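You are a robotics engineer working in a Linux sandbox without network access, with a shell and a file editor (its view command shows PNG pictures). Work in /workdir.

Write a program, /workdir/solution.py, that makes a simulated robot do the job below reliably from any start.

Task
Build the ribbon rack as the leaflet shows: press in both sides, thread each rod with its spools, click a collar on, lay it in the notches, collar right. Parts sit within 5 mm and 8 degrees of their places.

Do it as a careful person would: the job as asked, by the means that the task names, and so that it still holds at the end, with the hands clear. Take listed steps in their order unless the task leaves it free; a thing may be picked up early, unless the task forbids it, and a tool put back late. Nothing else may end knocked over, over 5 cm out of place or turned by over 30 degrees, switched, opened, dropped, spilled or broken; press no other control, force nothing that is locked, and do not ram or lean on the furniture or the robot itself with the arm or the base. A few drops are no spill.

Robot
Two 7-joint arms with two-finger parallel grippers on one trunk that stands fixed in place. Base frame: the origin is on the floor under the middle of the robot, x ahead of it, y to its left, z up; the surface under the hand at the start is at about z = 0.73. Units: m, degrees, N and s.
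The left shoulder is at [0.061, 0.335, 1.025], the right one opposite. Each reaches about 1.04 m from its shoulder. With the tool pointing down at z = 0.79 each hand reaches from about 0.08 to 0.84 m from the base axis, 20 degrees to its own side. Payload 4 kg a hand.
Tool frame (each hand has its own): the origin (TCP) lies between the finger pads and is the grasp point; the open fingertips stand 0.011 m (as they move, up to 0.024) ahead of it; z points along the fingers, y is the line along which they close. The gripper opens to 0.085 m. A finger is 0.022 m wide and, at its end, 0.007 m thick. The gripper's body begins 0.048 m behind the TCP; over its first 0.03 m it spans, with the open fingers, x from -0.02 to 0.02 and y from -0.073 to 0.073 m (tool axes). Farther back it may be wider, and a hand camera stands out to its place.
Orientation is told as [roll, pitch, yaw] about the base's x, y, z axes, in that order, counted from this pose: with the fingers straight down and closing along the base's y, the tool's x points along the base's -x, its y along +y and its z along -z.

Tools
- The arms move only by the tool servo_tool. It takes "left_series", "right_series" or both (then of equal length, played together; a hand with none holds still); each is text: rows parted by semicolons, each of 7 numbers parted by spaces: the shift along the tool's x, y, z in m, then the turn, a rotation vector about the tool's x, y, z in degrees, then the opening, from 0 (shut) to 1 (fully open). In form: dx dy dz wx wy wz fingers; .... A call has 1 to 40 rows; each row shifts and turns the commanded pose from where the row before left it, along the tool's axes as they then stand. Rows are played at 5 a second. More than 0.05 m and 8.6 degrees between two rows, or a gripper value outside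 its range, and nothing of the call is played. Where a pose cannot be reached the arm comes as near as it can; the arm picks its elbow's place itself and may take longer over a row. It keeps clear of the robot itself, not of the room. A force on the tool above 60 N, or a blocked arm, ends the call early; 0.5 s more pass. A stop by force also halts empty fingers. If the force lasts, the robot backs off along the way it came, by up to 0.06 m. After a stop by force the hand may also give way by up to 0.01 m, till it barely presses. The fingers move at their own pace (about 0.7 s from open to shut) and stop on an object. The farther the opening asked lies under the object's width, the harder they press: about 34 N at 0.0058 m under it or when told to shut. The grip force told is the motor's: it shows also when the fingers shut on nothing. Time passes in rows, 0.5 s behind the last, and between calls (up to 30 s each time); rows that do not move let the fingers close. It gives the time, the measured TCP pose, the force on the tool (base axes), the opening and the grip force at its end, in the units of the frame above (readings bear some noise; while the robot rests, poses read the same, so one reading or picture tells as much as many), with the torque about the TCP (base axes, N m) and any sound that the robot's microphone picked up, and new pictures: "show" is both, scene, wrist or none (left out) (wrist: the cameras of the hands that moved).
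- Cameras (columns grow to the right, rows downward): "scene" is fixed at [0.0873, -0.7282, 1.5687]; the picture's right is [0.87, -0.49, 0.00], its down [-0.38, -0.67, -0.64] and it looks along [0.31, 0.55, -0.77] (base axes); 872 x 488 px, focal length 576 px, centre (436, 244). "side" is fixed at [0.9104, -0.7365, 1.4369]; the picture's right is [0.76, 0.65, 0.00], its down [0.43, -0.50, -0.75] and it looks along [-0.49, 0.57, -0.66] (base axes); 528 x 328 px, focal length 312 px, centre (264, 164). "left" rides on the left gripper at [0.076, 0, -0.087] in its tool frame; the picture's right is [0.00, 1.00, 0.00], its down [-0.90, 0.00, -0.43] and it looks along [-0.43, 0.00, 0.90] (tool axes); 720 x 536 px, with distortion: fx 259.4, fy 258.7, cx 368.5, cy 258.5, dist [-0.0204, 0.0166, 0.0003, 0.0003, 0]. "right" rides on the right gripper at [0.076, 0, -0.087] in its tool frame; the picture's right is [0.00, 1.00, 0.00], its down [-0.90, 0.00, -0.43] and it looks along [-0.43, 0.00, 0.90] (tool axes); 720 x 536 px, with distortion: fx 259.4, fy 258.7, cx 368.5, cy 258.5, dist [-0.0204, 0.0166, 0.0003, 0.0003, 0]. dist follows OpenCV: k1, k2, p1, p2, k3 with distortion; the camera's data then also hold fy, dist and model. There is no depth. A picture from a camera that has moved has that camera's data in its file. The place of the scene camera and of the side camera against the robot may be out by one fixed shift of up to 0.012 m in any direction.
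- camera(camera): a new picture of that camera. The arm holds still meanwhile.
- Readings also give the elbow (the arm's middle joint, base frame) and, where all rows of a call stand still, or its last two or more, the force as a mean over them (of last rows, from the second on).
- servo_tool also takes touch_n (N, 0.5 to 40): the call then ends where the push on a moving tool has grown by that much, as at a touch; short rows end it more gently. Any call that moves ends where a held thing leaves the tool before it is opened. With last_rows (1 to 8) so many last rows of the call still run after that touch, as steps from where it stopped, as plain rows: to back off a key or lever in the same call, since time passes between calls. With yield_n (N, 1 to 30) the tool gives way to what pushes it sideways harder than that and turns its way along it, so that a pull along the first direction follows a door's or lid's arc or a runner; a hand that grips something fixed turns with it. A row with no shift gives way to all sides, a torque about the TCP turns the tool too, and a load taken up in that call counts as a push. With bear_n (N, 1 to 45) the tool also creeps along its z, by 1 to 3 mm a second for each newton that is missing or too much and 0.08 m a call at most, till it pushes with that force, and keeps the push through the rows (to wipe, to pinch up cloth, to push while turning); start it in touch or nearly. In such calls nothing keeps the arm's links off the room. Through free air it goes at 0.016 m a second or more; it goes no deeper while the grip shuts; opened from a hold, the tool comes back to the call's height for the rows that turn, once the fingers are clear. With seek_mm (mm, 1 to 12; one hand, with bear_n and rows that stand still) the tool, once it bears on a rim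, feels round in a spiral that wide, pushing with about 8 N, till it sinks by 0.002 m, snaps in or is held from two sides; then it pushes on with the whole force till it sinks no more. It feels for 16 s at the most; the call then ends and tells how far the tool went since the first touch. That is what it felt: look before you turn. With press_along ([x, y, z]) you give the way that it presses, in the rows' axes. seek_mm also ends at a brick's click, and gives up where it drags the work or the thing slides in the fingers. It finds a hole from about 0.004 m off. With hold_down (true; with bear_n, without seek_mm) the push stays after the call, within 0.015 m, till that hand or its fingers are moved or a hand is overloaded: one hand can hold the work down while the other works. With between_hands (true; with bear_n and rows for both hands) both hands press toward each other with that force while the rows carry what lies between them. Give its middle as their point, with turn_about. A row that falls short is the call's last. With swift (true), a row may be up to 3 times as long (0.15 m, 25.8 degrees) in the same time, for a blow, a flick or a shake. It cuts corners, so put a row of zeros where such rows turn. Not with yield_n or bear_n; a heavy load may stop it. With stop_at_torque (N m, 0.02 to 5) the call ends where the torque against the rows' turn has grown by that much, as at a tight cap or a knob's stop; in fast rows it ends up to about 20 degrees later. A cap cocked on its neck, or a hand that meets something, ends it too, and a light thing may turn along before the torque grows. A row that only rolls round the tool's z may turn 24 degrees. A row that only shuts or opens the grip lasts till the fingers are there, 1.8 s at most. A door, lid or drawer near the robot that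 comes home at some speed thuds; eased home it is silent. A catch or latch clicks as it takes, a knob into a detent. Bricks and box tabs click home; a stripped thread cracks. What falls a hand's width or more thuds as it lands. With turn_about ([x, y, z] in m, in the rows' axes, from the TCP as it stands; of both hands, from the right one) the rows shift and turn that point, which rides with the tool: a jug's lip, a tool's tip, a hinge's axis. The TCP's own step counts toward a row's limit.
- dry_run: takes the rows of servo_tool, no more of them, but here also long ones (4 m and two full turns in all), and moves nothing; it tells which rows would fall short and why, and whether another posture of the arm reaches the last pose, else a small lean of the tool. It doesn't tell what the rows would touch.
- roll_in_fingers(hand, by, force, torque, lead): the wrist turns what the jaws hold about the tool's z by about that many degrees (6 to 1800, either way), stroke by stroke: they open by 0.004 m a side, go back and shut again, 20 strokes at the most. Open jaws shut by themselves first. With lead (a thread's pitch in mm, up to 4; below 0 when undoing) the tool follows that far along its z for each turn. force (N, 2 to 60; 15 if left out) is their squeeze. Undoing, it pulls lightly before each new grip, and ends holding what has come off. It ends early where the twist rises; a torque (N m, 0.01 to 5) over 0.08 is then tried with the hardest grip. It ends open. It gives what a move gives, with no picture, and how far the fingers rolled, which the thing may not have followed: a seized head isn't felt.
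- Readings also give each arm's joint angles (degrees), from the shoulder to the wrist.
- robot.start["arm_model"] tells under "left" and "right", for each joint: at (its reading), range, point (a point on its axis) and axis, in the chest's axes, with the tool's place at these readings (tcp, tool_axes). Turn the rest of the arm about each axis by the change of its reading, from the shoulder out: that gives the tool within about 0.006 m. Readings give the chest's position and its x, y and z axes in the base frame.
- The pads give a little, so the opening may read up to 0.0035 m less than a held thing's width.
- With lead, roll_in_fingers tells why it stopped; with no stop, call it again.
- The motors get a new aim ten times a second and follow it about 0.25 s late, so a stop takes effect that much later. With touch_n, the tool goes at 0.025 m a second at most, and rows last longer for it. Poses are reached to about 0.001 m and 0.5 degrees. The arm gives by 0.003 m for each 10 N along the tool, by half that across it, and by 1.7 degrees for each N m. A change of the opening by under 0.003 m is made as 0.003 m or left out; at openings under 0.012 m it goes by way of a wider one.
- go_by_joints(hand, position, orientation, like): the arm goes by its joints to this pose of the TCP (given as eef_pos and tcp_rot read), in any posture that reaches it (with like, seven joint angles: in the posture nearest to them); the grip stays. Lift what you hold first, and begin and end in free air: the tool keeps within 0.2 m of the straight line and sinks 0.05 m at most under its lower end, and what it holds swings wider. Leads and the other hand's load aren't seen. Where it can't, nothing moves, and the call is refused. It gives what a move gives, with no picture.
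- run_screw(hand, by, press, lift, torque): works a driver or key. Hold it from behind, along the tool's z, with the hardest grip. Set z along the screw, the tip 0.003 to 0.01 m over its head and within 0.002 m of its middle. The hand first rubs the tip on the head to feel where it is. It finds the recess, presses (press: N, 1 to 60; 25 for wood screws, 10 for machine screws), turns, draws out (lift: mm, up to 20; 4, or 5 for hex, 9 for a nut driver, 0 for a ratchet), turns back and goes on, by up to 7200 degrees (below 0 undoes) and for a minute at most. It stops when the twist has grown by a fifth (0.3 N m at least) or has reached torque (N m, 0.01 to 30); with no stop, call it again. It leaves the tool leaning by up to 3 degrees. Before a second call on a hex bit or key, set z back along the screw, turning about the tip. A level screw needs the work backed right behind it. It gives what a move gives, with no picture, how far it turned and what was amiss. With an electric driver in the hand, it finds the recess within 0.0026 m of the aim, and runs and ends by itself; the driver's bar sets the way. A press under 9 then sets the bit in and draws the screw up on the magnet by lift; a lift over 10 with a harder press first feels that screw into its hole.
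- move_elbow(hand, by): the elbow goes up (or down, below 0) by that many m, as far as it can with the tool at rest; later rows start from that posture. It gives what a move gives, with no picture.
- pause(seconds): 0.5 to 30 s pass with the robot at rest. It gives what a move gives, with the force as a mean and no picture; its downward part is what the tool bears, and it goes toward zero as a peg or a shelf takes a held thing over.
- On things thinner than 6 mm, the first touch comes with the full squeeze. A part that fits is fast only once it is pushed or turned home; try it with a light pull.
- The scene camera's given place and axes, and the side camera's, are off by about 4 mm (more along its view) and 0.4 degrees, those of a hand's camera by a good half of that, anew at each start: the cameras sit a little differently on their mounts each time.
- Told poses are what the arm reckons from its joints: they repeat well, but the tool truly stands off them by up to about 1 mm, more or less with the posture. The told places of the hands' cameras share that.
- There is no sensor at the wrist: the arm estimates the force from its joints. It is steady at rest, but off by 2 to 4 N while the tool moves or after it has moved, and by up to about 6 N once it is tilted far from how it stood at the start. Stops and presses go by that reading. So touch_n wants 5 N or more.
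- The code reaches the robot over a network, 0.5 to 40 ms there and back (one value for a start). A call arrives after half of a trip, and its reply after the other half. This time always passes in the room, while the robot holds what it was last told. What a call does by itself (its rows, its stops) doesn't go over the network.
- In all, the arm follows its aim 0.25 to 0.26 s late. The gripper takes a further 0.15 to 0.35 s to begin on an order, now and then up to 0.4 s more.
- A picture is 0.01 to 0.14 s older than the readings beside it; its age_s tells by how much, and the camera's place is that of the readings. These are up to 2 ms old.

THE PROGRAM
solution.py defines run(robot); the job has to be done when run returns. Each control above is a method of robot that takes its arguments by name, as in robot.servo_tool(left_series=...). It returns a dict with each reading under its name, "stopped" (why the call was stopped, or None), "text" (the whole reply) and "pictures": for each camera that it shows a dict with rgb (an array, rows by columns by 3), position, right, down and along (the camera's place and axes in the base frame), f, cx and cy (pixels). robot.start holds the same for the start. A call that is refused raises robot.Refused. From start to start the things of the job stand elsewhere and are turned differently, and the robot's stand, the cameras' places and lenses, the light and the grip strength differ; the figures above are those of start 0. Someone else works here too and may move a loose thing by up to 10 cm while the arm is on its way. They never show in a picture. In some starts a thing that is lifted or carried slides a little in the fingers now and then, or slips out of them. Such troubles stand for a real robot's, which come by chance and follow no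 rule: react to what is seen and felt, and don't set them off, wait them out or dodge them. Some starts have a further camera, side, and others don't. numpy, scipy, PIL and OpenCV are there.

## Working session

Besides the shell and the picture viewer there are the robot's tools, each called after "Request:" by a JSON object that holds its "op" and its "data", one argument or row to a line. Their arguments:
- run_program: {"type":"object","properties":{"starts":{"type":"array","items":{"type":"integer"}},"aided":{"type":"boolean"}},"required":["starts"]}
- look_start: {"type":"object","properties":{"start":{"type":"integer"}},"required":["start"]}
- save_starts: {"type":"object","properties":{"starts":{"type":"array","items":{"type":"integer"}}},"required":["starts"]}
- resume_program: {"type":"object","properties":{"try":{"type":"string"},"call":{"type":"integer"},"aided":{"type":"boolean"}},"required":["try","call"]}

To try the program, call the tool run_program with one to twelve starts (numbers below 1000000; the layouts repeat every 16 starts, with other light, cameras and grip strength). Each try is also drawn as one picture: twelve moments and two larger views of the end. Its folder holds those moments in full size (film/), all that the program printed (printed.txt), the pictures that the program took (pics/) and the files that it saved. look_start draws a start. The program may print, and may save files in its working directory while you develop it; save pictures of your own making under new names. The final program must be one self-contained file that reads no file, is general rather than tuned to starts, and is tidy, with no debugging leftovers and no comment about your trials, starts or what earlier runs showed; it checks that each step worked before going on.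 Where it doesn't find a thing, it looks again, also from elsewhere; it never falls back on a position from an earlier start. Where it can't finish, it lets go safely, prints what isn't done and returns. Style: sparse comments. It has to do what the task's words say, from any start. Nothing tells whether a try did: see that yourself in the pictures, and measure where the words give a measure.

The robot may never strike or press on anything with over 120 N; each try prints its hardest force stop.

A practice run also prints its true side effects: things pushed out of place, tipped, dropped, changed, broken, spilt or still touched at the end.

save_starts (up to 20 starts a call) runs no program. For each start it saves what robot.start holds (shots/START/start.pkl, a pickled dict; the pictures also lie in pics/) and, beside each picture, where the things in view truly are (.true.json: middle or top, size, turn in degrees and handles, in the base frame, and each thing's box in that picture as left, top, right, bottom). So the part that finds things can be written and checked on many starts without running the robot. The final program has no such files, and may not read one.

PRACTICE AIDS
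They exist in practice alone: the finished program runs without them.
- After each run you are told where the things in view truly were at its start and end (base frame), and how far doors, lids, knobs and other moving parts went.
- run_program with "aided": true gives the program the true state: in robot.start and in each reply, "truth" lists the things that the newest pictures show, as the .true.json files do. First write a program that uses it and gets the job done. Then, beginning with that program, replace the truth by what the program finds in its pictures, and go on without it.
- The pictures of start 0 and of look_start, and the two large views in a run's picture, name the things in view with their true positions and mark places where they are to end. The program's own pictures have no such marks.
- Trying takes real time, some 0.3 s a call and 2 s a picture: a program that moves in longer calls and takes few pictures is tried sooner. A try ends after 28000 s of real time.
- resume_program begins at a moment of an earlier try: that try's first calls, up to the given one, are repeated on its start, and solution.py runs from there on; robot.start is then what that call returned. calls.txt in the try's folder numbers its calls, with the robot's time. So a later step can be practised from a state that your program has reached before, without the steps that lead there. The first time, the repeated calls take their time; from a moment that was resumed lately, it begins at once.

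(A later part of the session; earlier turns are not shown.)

View /workdir/v/x.png

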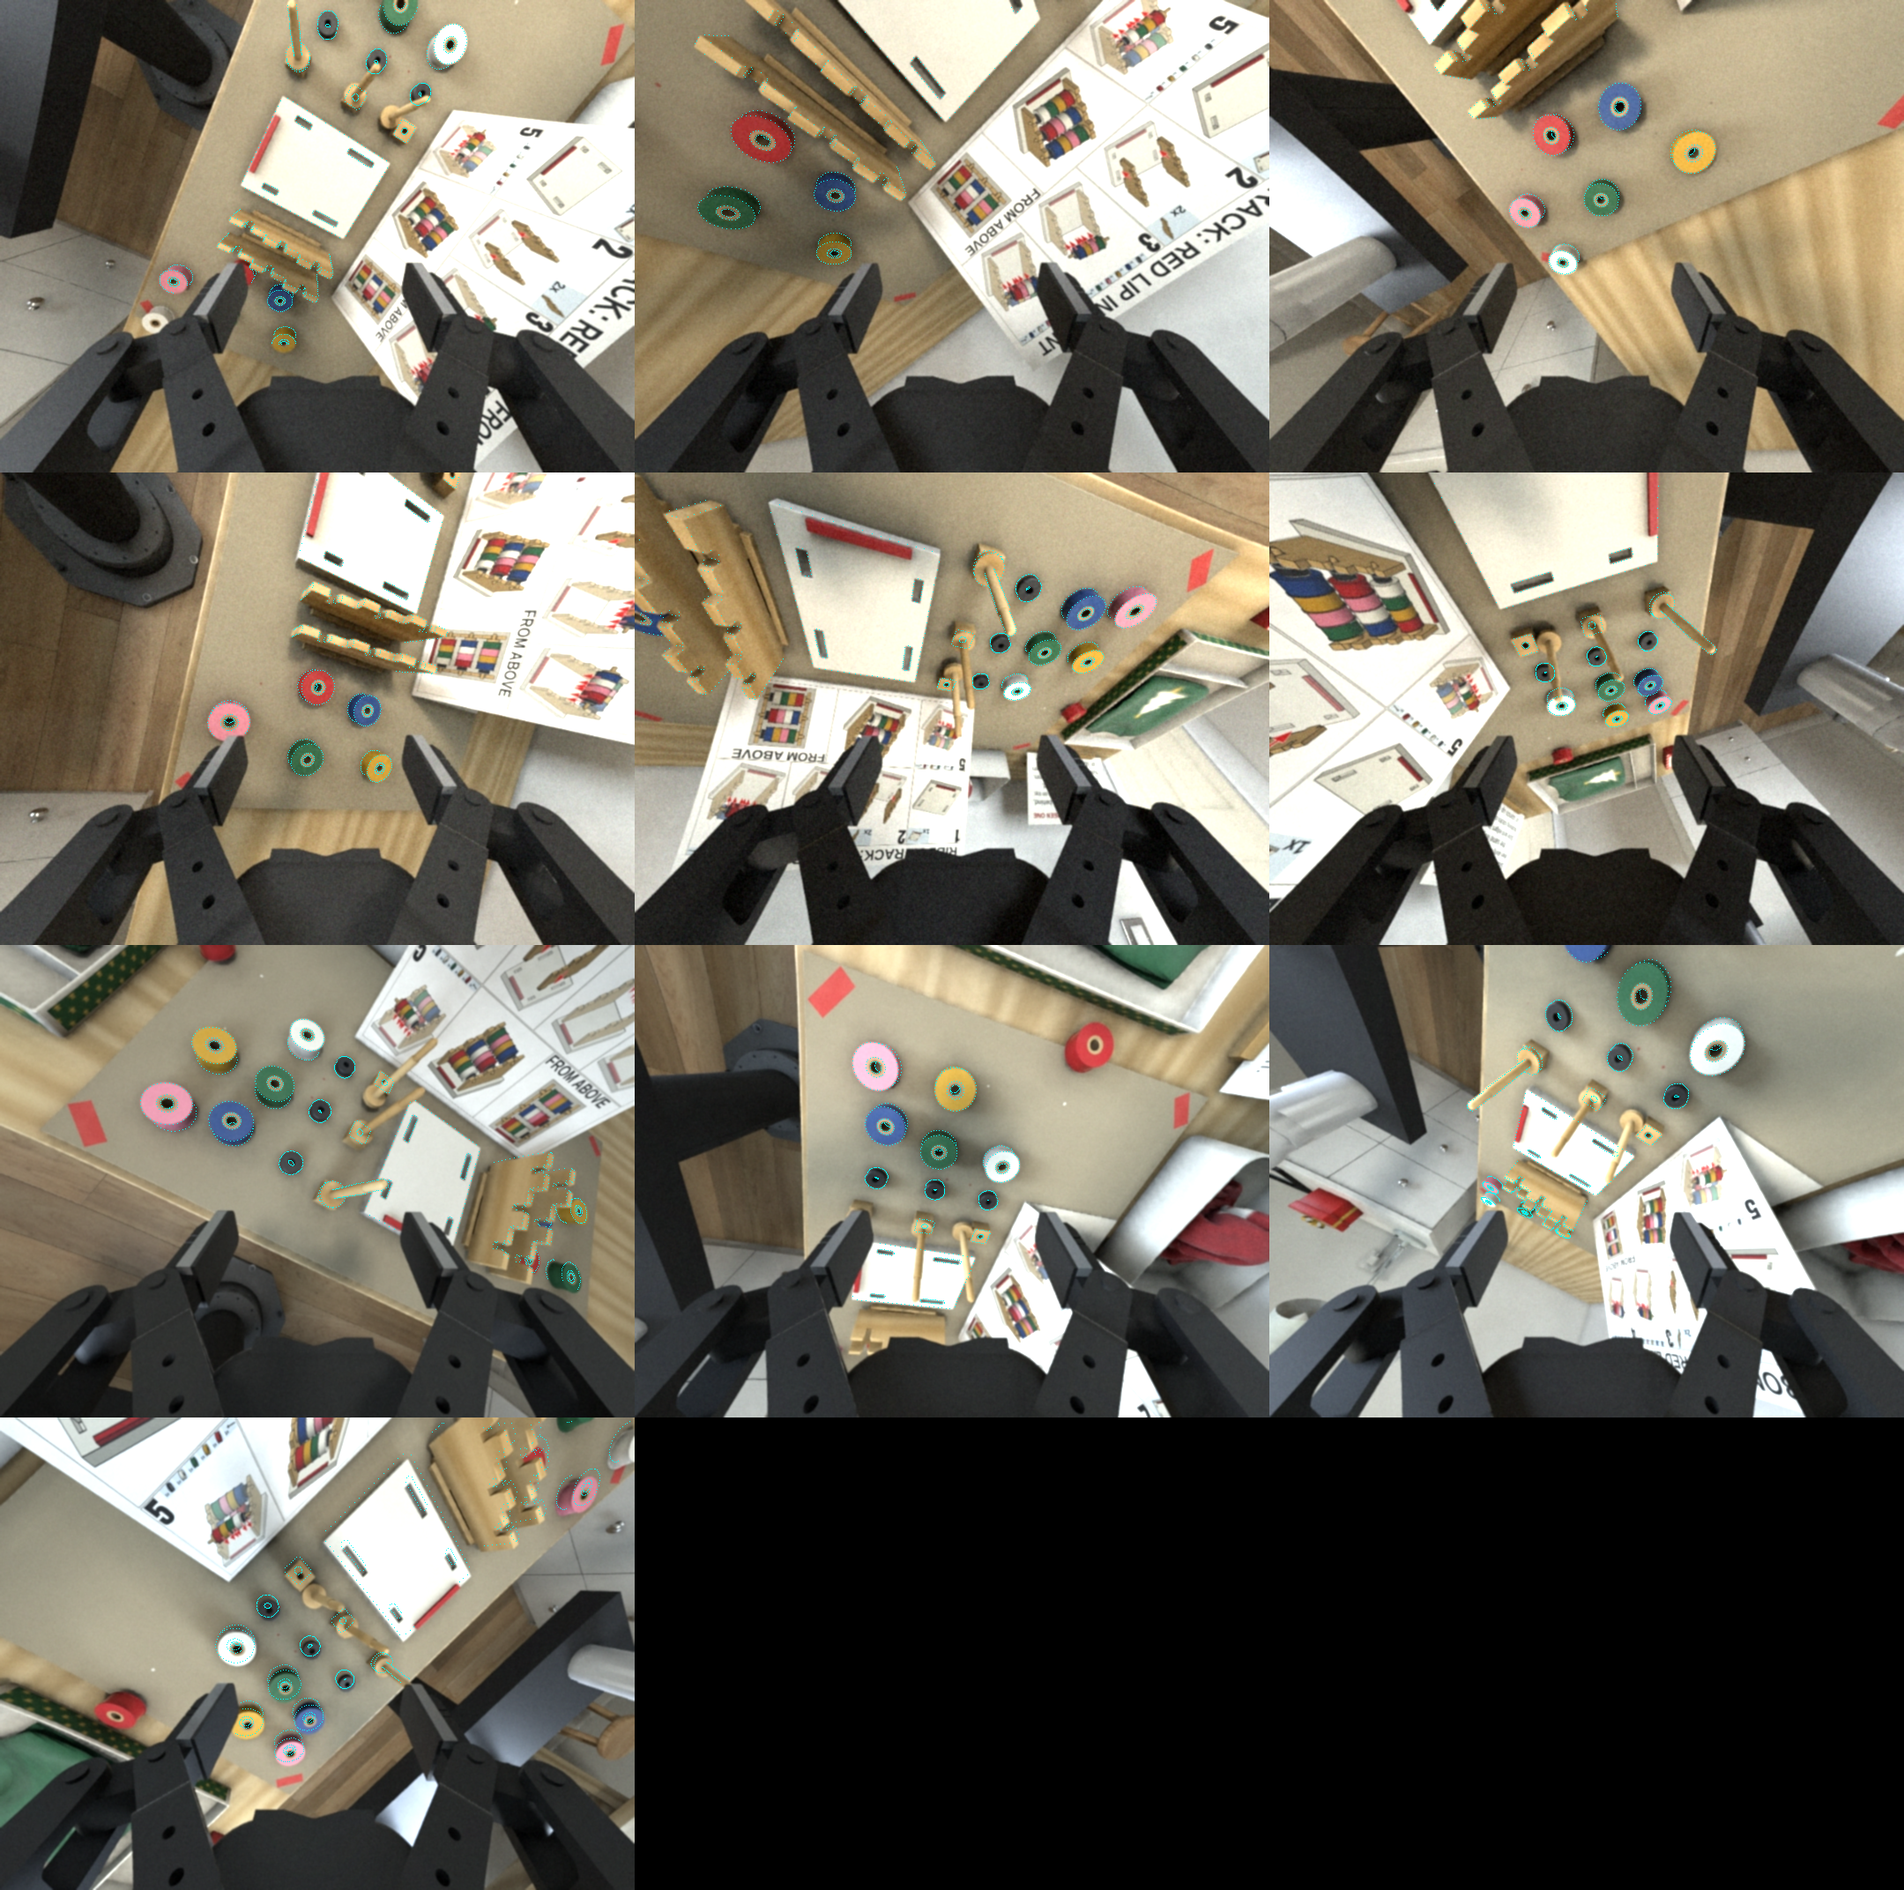

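```bash
cd /workdir && ls && wc -l src/*.py && cat src/00_head.py src/10_arm.py
```

```text
__pycache__
dev
lib0.py
mk.sh
mont.py
pics
runs
shots
solution.py
src
start0
v
  227 src/00_head.py
  160 src/10_arm.py
  257 src/20_parts.py
  263 src/30_vision.py
  286 src/40_scene.py
  172 src/50_plan.py
  425 src/60_job.py
 1790 total
"""Builds the ribbon rack: two sides pressed into the base, three threaded rods in their notches."""
import collections
import contextlib
import copy
import functools
import itertools

import cv2
import numpy as np
from scipy import ndimage
from scipy.spatial.transform import Rotation

MM = 0.001
AHEAD, LEFT, UP = np.eye(3)
TOOL_DOWN = np.diag([-1.0, 1.0, -1.0])
CAMERA_ON_TOOL = np.array([0.076, 0.0, -0.087])
FULL_GAP = 0.085


class Trouble(Exception):
    """A step did not work out; it may be tried again."""


# ---------------------------------------------------------------- geometry

def vec(*values):
    return np.array(values, float)


def mm(*values):
    return MM * np.array(values, float)


def norm(v):
    return np.linalg.norm(v, axis=-1)


def unit(v):
    return v / np.maximum(norm(v), 1e-12)[..., None]


def grid(*axes):
    return np.stack(np.meshgrid(*axes, indexing="ij"), -1)


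def turn(rotvec):
    return cv2.Rodrigues(np.asarray(rotvec, float))[0]


def turn_of(R):
    return Rotation.from_matrix(R).as_rotvec()


def about(axis, degrees):
    return turn(axis * np.radians(degrees))


def angle(a, b):
    return np.degrees(np.arccos(np.clip(np.sum(unit(a) * unit(b), -1), -1, 1)))


def swing(a, b):
    """The least turn that takes direction a to direction b."""
    axis = np.cross(unit(a), unit(b))
    if norm(axis) < 1e-9:
        axis = np.cross(a, [0.3, 0.5, 0.8])
    return about(unit(axis), angle(a, b))


def leaning(azimuth, tilt, camera_on_top=True):
    """Tool axes with the hand `tilt` degrees off the vertical, toward `azimuth` from its fingers."""
    flip = TOOL_DOWN if camera_on_top else np.diag([1.0, -1.0, -1.0])
    return about(UP, azimuth) @ about(LEFT, tilt) @ flip


class Pose:
    def __init__(self, p, R=None):
        self.p = np.array(p, float)
        self.R = np.eye(3) if R is None else np.array(R, float)

    def __matmul__(self, other):
        if isinstance(other, Pose):
            return Pose(self.p + self.R @ other.p, self.R @ other.R)
        return np.asarray(other, float) @ self.R.T + self.p

    @property
    def inv(self):
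        return Pose(-self.R.T @ self.p, self.R.T)

    @property
    def axis(self):
        return self.R[:, 2]

    def local(self, points):
        return (np.asarray(points, float) - self.p) @ self.R

    def shifted(self, by):
        return Pose(self.p + by, self.R)

    def advanced(self, by):
        return self.shifted(by * self.axis)

    def nudged(self, twist):
        return Pose(self.p + twist[:3], turn(twist[3:]) @ self.R)

    def twist_to(self, other):
        return np.r_[other.p - self.p, turn_of(other.R @ self.R.T)]


HERE = Pose(np.zeros(3))


def spun(axis, degrees):
    return Pose(np.zeros(3), about(axis, degrees))


class Solid:
    """A box, or a cylinder along its own z."""

    def __init__(self, pose, half, is_round=False):
        self.pose, self.half, self.is_round = pose, np.array(half, float), is_round

    def at(self, pose):
        return Solid(pose @ self.pose, self.half, self.is_round)

    def distance(self, points):
        q = self.pose.local(points)
        if self.is_round:
            out = np.stack([np.hypot(q[..., 0], q[..., 1]), np.abs(q[..., 2])], -1) - self.half[1:]
        else:
            out = np.abs(q) - self.half
        return norm(np.maximum(out, 0)) + np.minimum(out.max(-1), 0)

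    def hides(self, eye, points, grown):
        half = self.half + grown
        start = self.pose.local(eye)
        ray = self.pose.local(points) - start + 1e-12
        near, far = (-half - start) / ray, (half - start) / ray
        enter, leave = np.minimum(near, far), np.maximum(near, far)
        if self.is_round:
            a, b = np.sum(ray[:, :2] ** 2, 1), ray[:, :2] @ start[:2]
            root = np.sqrt(np.maximum(b * b - a * (start[:2] @ start[:2] - half[0] ** 2), 0))
            enter[:, :2], leave[:, :2] = ((-b - root) / a)[:, None], ((-b + root) / a)[:, None]
        return np.maximum(enter.max(1), 0) < np.minimum(leave.min(1), 1)

    def beads(self):
        """Balls (x, y, z, radius) that fill the solid, with bare points on its corners."""
        r = self.half.min()
        steps = [np.linspace(r - h, h - r, 1 + int(np.ceil(1.4 * (h - r) / r))) for h in self.half]
        centres = np.array(list(itertools.product(*steps)))
        corners = np.array(list(itertools.product((-1, 1), repeat=3))) * self.half
        if self.is_round:
            spokes = circle(1, 0, 12)[0]
            if self.half[0] > r:
                centres = spokes * (self.half[0] - r)
            corners = np.vstack([spokes * self.half[0] + end * self.half[2] * UP for end in (-1, 1)])
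        return np.c_[self.pose @ np.vstack([centres, corners]), [r] * len(centres) + [0] * len(corners)]


def box(x, y, z):
    """From the spans along x, y and z in mm."""
    spans = np.sort(mm(x, y, z))
    return Solid(Pose(spans.mean(1)), np.ptp(spans, axis=1) / 2)


def drum(radius, low, high):
    return Solid(Pose(mm(0, 0, (low + high) / 2)), mm(radius, radius, (high - low) / 2), True)


def circle(radius, height, count):
    """Points on a circle round z, and its tangents there."""
    a = np.arange(count) * 2 * np.pi / count
    spokes = np.c_[np.cos(a), np.sin(a), 0 * a]
    return radius * spokes + height * UP, np.cross(UP, spokes)


def line(a, b, spacing):
    count = max(1, int(norm(b - a) / spacing))
    share = (np.arange(count) + 1) / (count + 1)
    return a + share[:, None] * (b - a), np.tile(unit(b - a), (count, 1))


def clearance(tools, beads, solids, enough=0.03):
    """For each tool pose, the least distance from the beads that ride with it to the solids."""
    R, p = np.array([t.R for t in tools]), np.array([t.p for t in tools])
    points = (beads[:, :3] @ R.transpose(0, 2, 1) + p[:, None]).reshape(-1, 3)
    radii = np.tile(beads[:, 3], len(tools))
    low, high = (points - radii[:, None] - enough).T.copy(), (points + radii[:, None] + enough).T.copy()
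    least = np.full(len(points), enough)
    for solid in solids:
        extent = np.abs(solid.pose.R) @ solid.half
        near = np.flatnonzero(low[2] < solid.pose.p[2] + extent[2])
        for i in (1, 0):
            near = near[(low[i, near] < solid.pose.p[i] + extent[i]) & (high[i, near] > solid.pose.p[i] - extent[i])]
        if len(near):
            least[near] = np.minimum(least[near], solid.distance(points[near]) - radii[near])
    return least.reshape(len(tools), -1).min(1)


# ---------------------------------------------------------------- the hand's shape

def fingertip(gap):
    """How far the fingertips stand ahead of the TCP."""
    return np.interp(gap, mm(0, 20, 40, 55, 70, 85), mm(24, 23.7, 22, 19.7, 16.2, 11))


@functools.lru_cache(None)
def hand_solids(gap_mm):
    """Fingers, palm, camera and wrist in the tool frame."""
    def link(a, b, width, thickness):
        a, b = mm(0, *a), mm(0, *b)
        return Solid(Pose((a + b) / 2, swing(UP, b - a)), [width * MM / 2, thickness * MM / 2, norm(b - a) / 2 + 4 * MM])

    h, t = gap_mm / 2, fingertip(gap_mm * MM) / MM
    elbow = (58 + 8 * gap_mm / 85, -65 - 25 * gap_mm / 85)
    finger = [box((-11, 11), (h, h + 7), (t - 37, t - 3)), box((-7, 7), (h, h + 7), (t - 7, t)),
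              box((-9, 9), (h + 3, h + 14), (t - 42, t - 6)), link((h + 9, t - 30), (h + 26, t - 50), 24, 13),
              link((h + 26, t - 50), elbow, 28, 14), link((13, -78), (h + 7.5, t - 44), 40, 12)]
    body = [box((-20, 20), (-26, 26), (-90, -49)), box((-20, 20), (-62, 62), (-108, -68)), drum(38, -150, -88),
            drum(48, -350, -135), box((62, 96), (-20, 20), (-117, -84)), box((30, 80), (-20, 20), (-140, -100)),
            box((-56, -30), (-20, 20), (-120, -82)), box((30, 80), (-47, 47), (-165, -138))]
    return finger + [part.at(spun(UP, 180)) for part in finger] + body


@functools.lru_cache(None)
def hand_beads(gap_mm):
    return np.vstack([solid.beads() for solid in hand_solids(gap_mm)])


# ---------------------------------------------------------------- one arm

def turns(angles):
    """Turns about z, y and z in a row, for an array of such triples."""
    return Rotation.from_euler("ZYZ", angles, degrees=True).as_matrix()


def resample(path, step, degrees):
    """Poses along the path, at most so far apart, easing in and out."""
    twists = [a.twist_to(b) for a, b in zip(path, path[1:])]
    ends = np.cumsum([0] + [max(norm(t[:3]) / step, np.degrees(norm(t[3:])) / degrees, 1e-6) for t in twists])
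    pace = np.ones(int(np.ceil(ends[-1] + 0.99)) if ends[-1] > 0.5 else 1)
    pace[[0, -1]] = 0.5
    poses = []
    for s in np.cumsum(pace) / pace.sum() * ends[-1]:
        i = min(np.searchsorted(ends, s) - 1, len(twists) - 1)
        poses.append(path[i].nudged(twists[i] * (s - ends[i]) / (ends[i + 1] - ends[i])))
    return poses


def camera_pose(picture):
    axes = np.transpose([picture[key] for key in ("right", "down", "along")])
    return Pose(picture["position"], Rotation.from_matrix(axes).as_matrix())


class Arm:
    def __init__(self, robot, name):
        self.robot, self.name, self.reading = robot, name, robot.start
        self.opening = min(self.gap, FULL_GAP)
        self.bias = np.zeros(6)
        self.lens = Pose(CAMERA_ON_TOOL, self.pose.R.T @ camera_pose(robot.start["pictures"][name]).R)
        self.mount = HERE
        self.held = self.hold = self.width = self.origin = None
        self.heard, self.shunned = "", []
        model = robot.start["arm_model"][name]
        chest = Pose(robot.start["chest position"], np.transpose(robot.start["chest axes"]))
        points, axes = chest @ model["point"], np.array(model["axis"]) @ chest.R.T
        self.shoulder = points[1]
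        links = np.diff([points[1], points[3], points[5], chest @ model["tcp"]], axis=0)
        self.lengths = norm(links)
        self.signs = np.sign([axes[0] @ UP, 1, 1, 1, axes[4] @ links[1], 1, axes[6] @ links[2]])

    def read(self, what):
        return np.array(self.reading[f"{self.name}_{what}"], float)

    @property
    def pose(self):
        axes = Rotation.from_euler("xyz", self.read("tcp_rot"), degrees=True).as_matrix()
        return Pose(self.read("eef_pos"), axes @ TOOL_DOWN).nudged(self.bias)

    @property
    def gap(self):
        return float(self.read("finger_gap"))

    @property
    def force(self):
        return self.read("contact_force")

    @property
    def joints(self):
        return self.read("joint angles") * self.signs

    def wrists(self, tools):
        """Where the wrist is at these poses, seen from the shoulder."""
        return np.array([tool.p - self.lengths[2] * tool.axis for tool in tools]) - self.shoulder

    def postures(self, tools):
        """Joint angles that reach these poses with the elbow up."""
        R, wrist = np.array([tool.R for tool in tools]), self.wrists(tools)
        upper, fore, _ = self.lengths
        elbow = np.arccos(np.clip((norm(wrist) ** 2 - upper ** 2 - fore ** 2) / (2 * upper * fore), -1, 1))
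        lift = np.arctan2(norm(wrist[:, :2]), wrist[:, 2]) - np.arctan2(fore * np.sin(elbow), upper + fore * np.cos(elbow))
        heading, lift, elbow = np.degrees([np.arctan2(wrist[:, 1], wrist[:, 0]), lift, elbow])
        M = turns(np.c_[heading, lift + elbow, 0 * lift]).transpose(0, 2, 1) @ R
        rest = [np.arctan2(M[:, 1, 2], M[:, 0, 2]), np.arccos(np.clip(M[:, 2, 2], -1, 1)), np.arctan2(-M[:, 2, 1], M[:, 2, 0])]
        return np.c_[heading, lift, 0 * lift, elbow, np.degrees(rest).T]

    def strain(self, tools):
        """0 for poses that come easily, above 1 for those out of reach or too near the other arm."""
        _, lift, _, elbow, twist, bend, roll = self.postures(tools).T
        apart = norm(self.wrists(tools)[:, :2] + self.shoulder[:2] * [0, 2])
        across = -np.sign(self.shoulder[1]) * np.array([tool.p[1] for tool in tools])
        return np.max([(30 - lift) / 22, (45 - elbow) / 27, (elbow - 120) / 22, (np.abs(twist) - 100) / 60,
                       (bend - 90) / 22, (25 - bend) / 30, (np.abs(roll) - 125) / 40, (0.34 - apart) / 0.12,
                       (across - 0.25) / 0.22, 0 * lift], axis=0)

    def effort(self, start, tools):
        """The cost of turning the wrist from the start to each of these poses."""
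        return 0.001 * np.abs(self.postures(tools) - self.postures([start]))[:, 4:].sum(1)

    def drawn_in(self, tool):
        """The pose, drawn toward the shoulder as far as it takes to keep the elbow bent."""
        wrist = self.wrists([tool])[0]
        limit = np.sqrt(max((0.99 * self.lengths[:2].sum()) ** 2 - wrist[2] ** 2, 0))
        return tool.shifted(min(limit - norm(wrist[:2]), 0) * unit(wrist * [1, 1, 0]))

    def sweep(self, goal, count):
        """The tool's poses if all joints turned evenly from here to the goal."""
        joints = self.joints
        for i in (1, 5):
            if joints[i] < 0:
                joints[i - 1:i + 2] = (joints[i - 1:i + 2] * [1, -1, 1] + [360, 180, 360]) % 360 - 180
        q = np.linspace(joints, self.postures([goal])[0], count)
        upper = turns(q[:, :3])
        fore = upper @ turns(q[:, 2:5] * [0, 1, 0])
        hand = fore @ turns(q[:, 4:] + [0, 0, 180])
        poses = list(map(Pose, self.shoulder + np.stack([upper, fore, hand], -1)[:, :, 2] @ self.lengths, hand))
        errors = np.linspace(poses[0].twist_to(self.pose), poses[-1].twist_to(goal), count)
        return [pose.nudged(error) for pose, error in zip(poses, errors)]

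    def rows(self, start, poses):
        rows = [[*a.local(b.p), *np.degrees(turn_of(a.R.T @ b.R)), self.opening / FULL_GAP]
                for a, b in zip([start] + poses, poses)]
        return {f"{self.name}_series": ";".join(" ".join(f"{value:.5f}" for value in row) for row in rows)}

    def note(self, reading):
        self.reading = reading
        self.heard += "".join(text for text in reading["text"].splitlines() if text.startswith("heard"))
        return reading["stopped"]

    def play(self, poses, **options):
        """Returns why the rows were stopped, if they were."""
        start = self.pose
        for i in range(0, len(poses), 40):
            stopped = self.note(self.robot.servo_tool(**self.rows(start, poses[i:i + 40]), **options))
            if stopped:
                return stopped
            start = poses[i:i + 40][-1]

    def reaches(self, path):
        poses = resample([self.pose] + path, 0.08, 20)
        reply = self.robot.dry_run(**self.rows(self.pose, poses[::-1][::1 + len(poses) // 40][::-1]))
        return "would fall short" not in reply["text"]

    def move(self, *path, speed=0.2, **options):
        poses = resample([self.pose, *path], speed / 5, 6.5 if self.held else 8)
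        return self.play(poses + poses[-1:] * 2, **options)

    def shift(self, by, speed=0.1, **options):
        return self.move(self.pose.shifted(by), speed=speed, **options)

    def swing_to(self, target):
        orientation = Rotation.from_matrix(target.R @ TOOL_DOWN).as_euler("xyz", degrees=True)
        like = self.postures([target])[0] * self.signs
        try:
            return self.note(self.robot.go_by_joints(hand=self.name, position=target.p.tolist(),
                                                     orientation=orientation.tolist(), like=like.tolist()))
        except self.robot.Refused as refusal:
            return str(refusal)

    def set_fingers(self, opening):
        self.opening = float(np.clip(opening, 0, FULL_GAP))
        self.play([self.pose] * 3)

    def beads(self, *gaps):
        """The hand as it is, and at these other gaps, with its load."""
        beads = [hand_beads(gap) for gap in {round(gap / MM) for gap in (self.gap, *gaps)}]
        return np.vstack(beads + [solid.at(self.hold).beads() for solid in (self.held.shape if self.held else [])])
```

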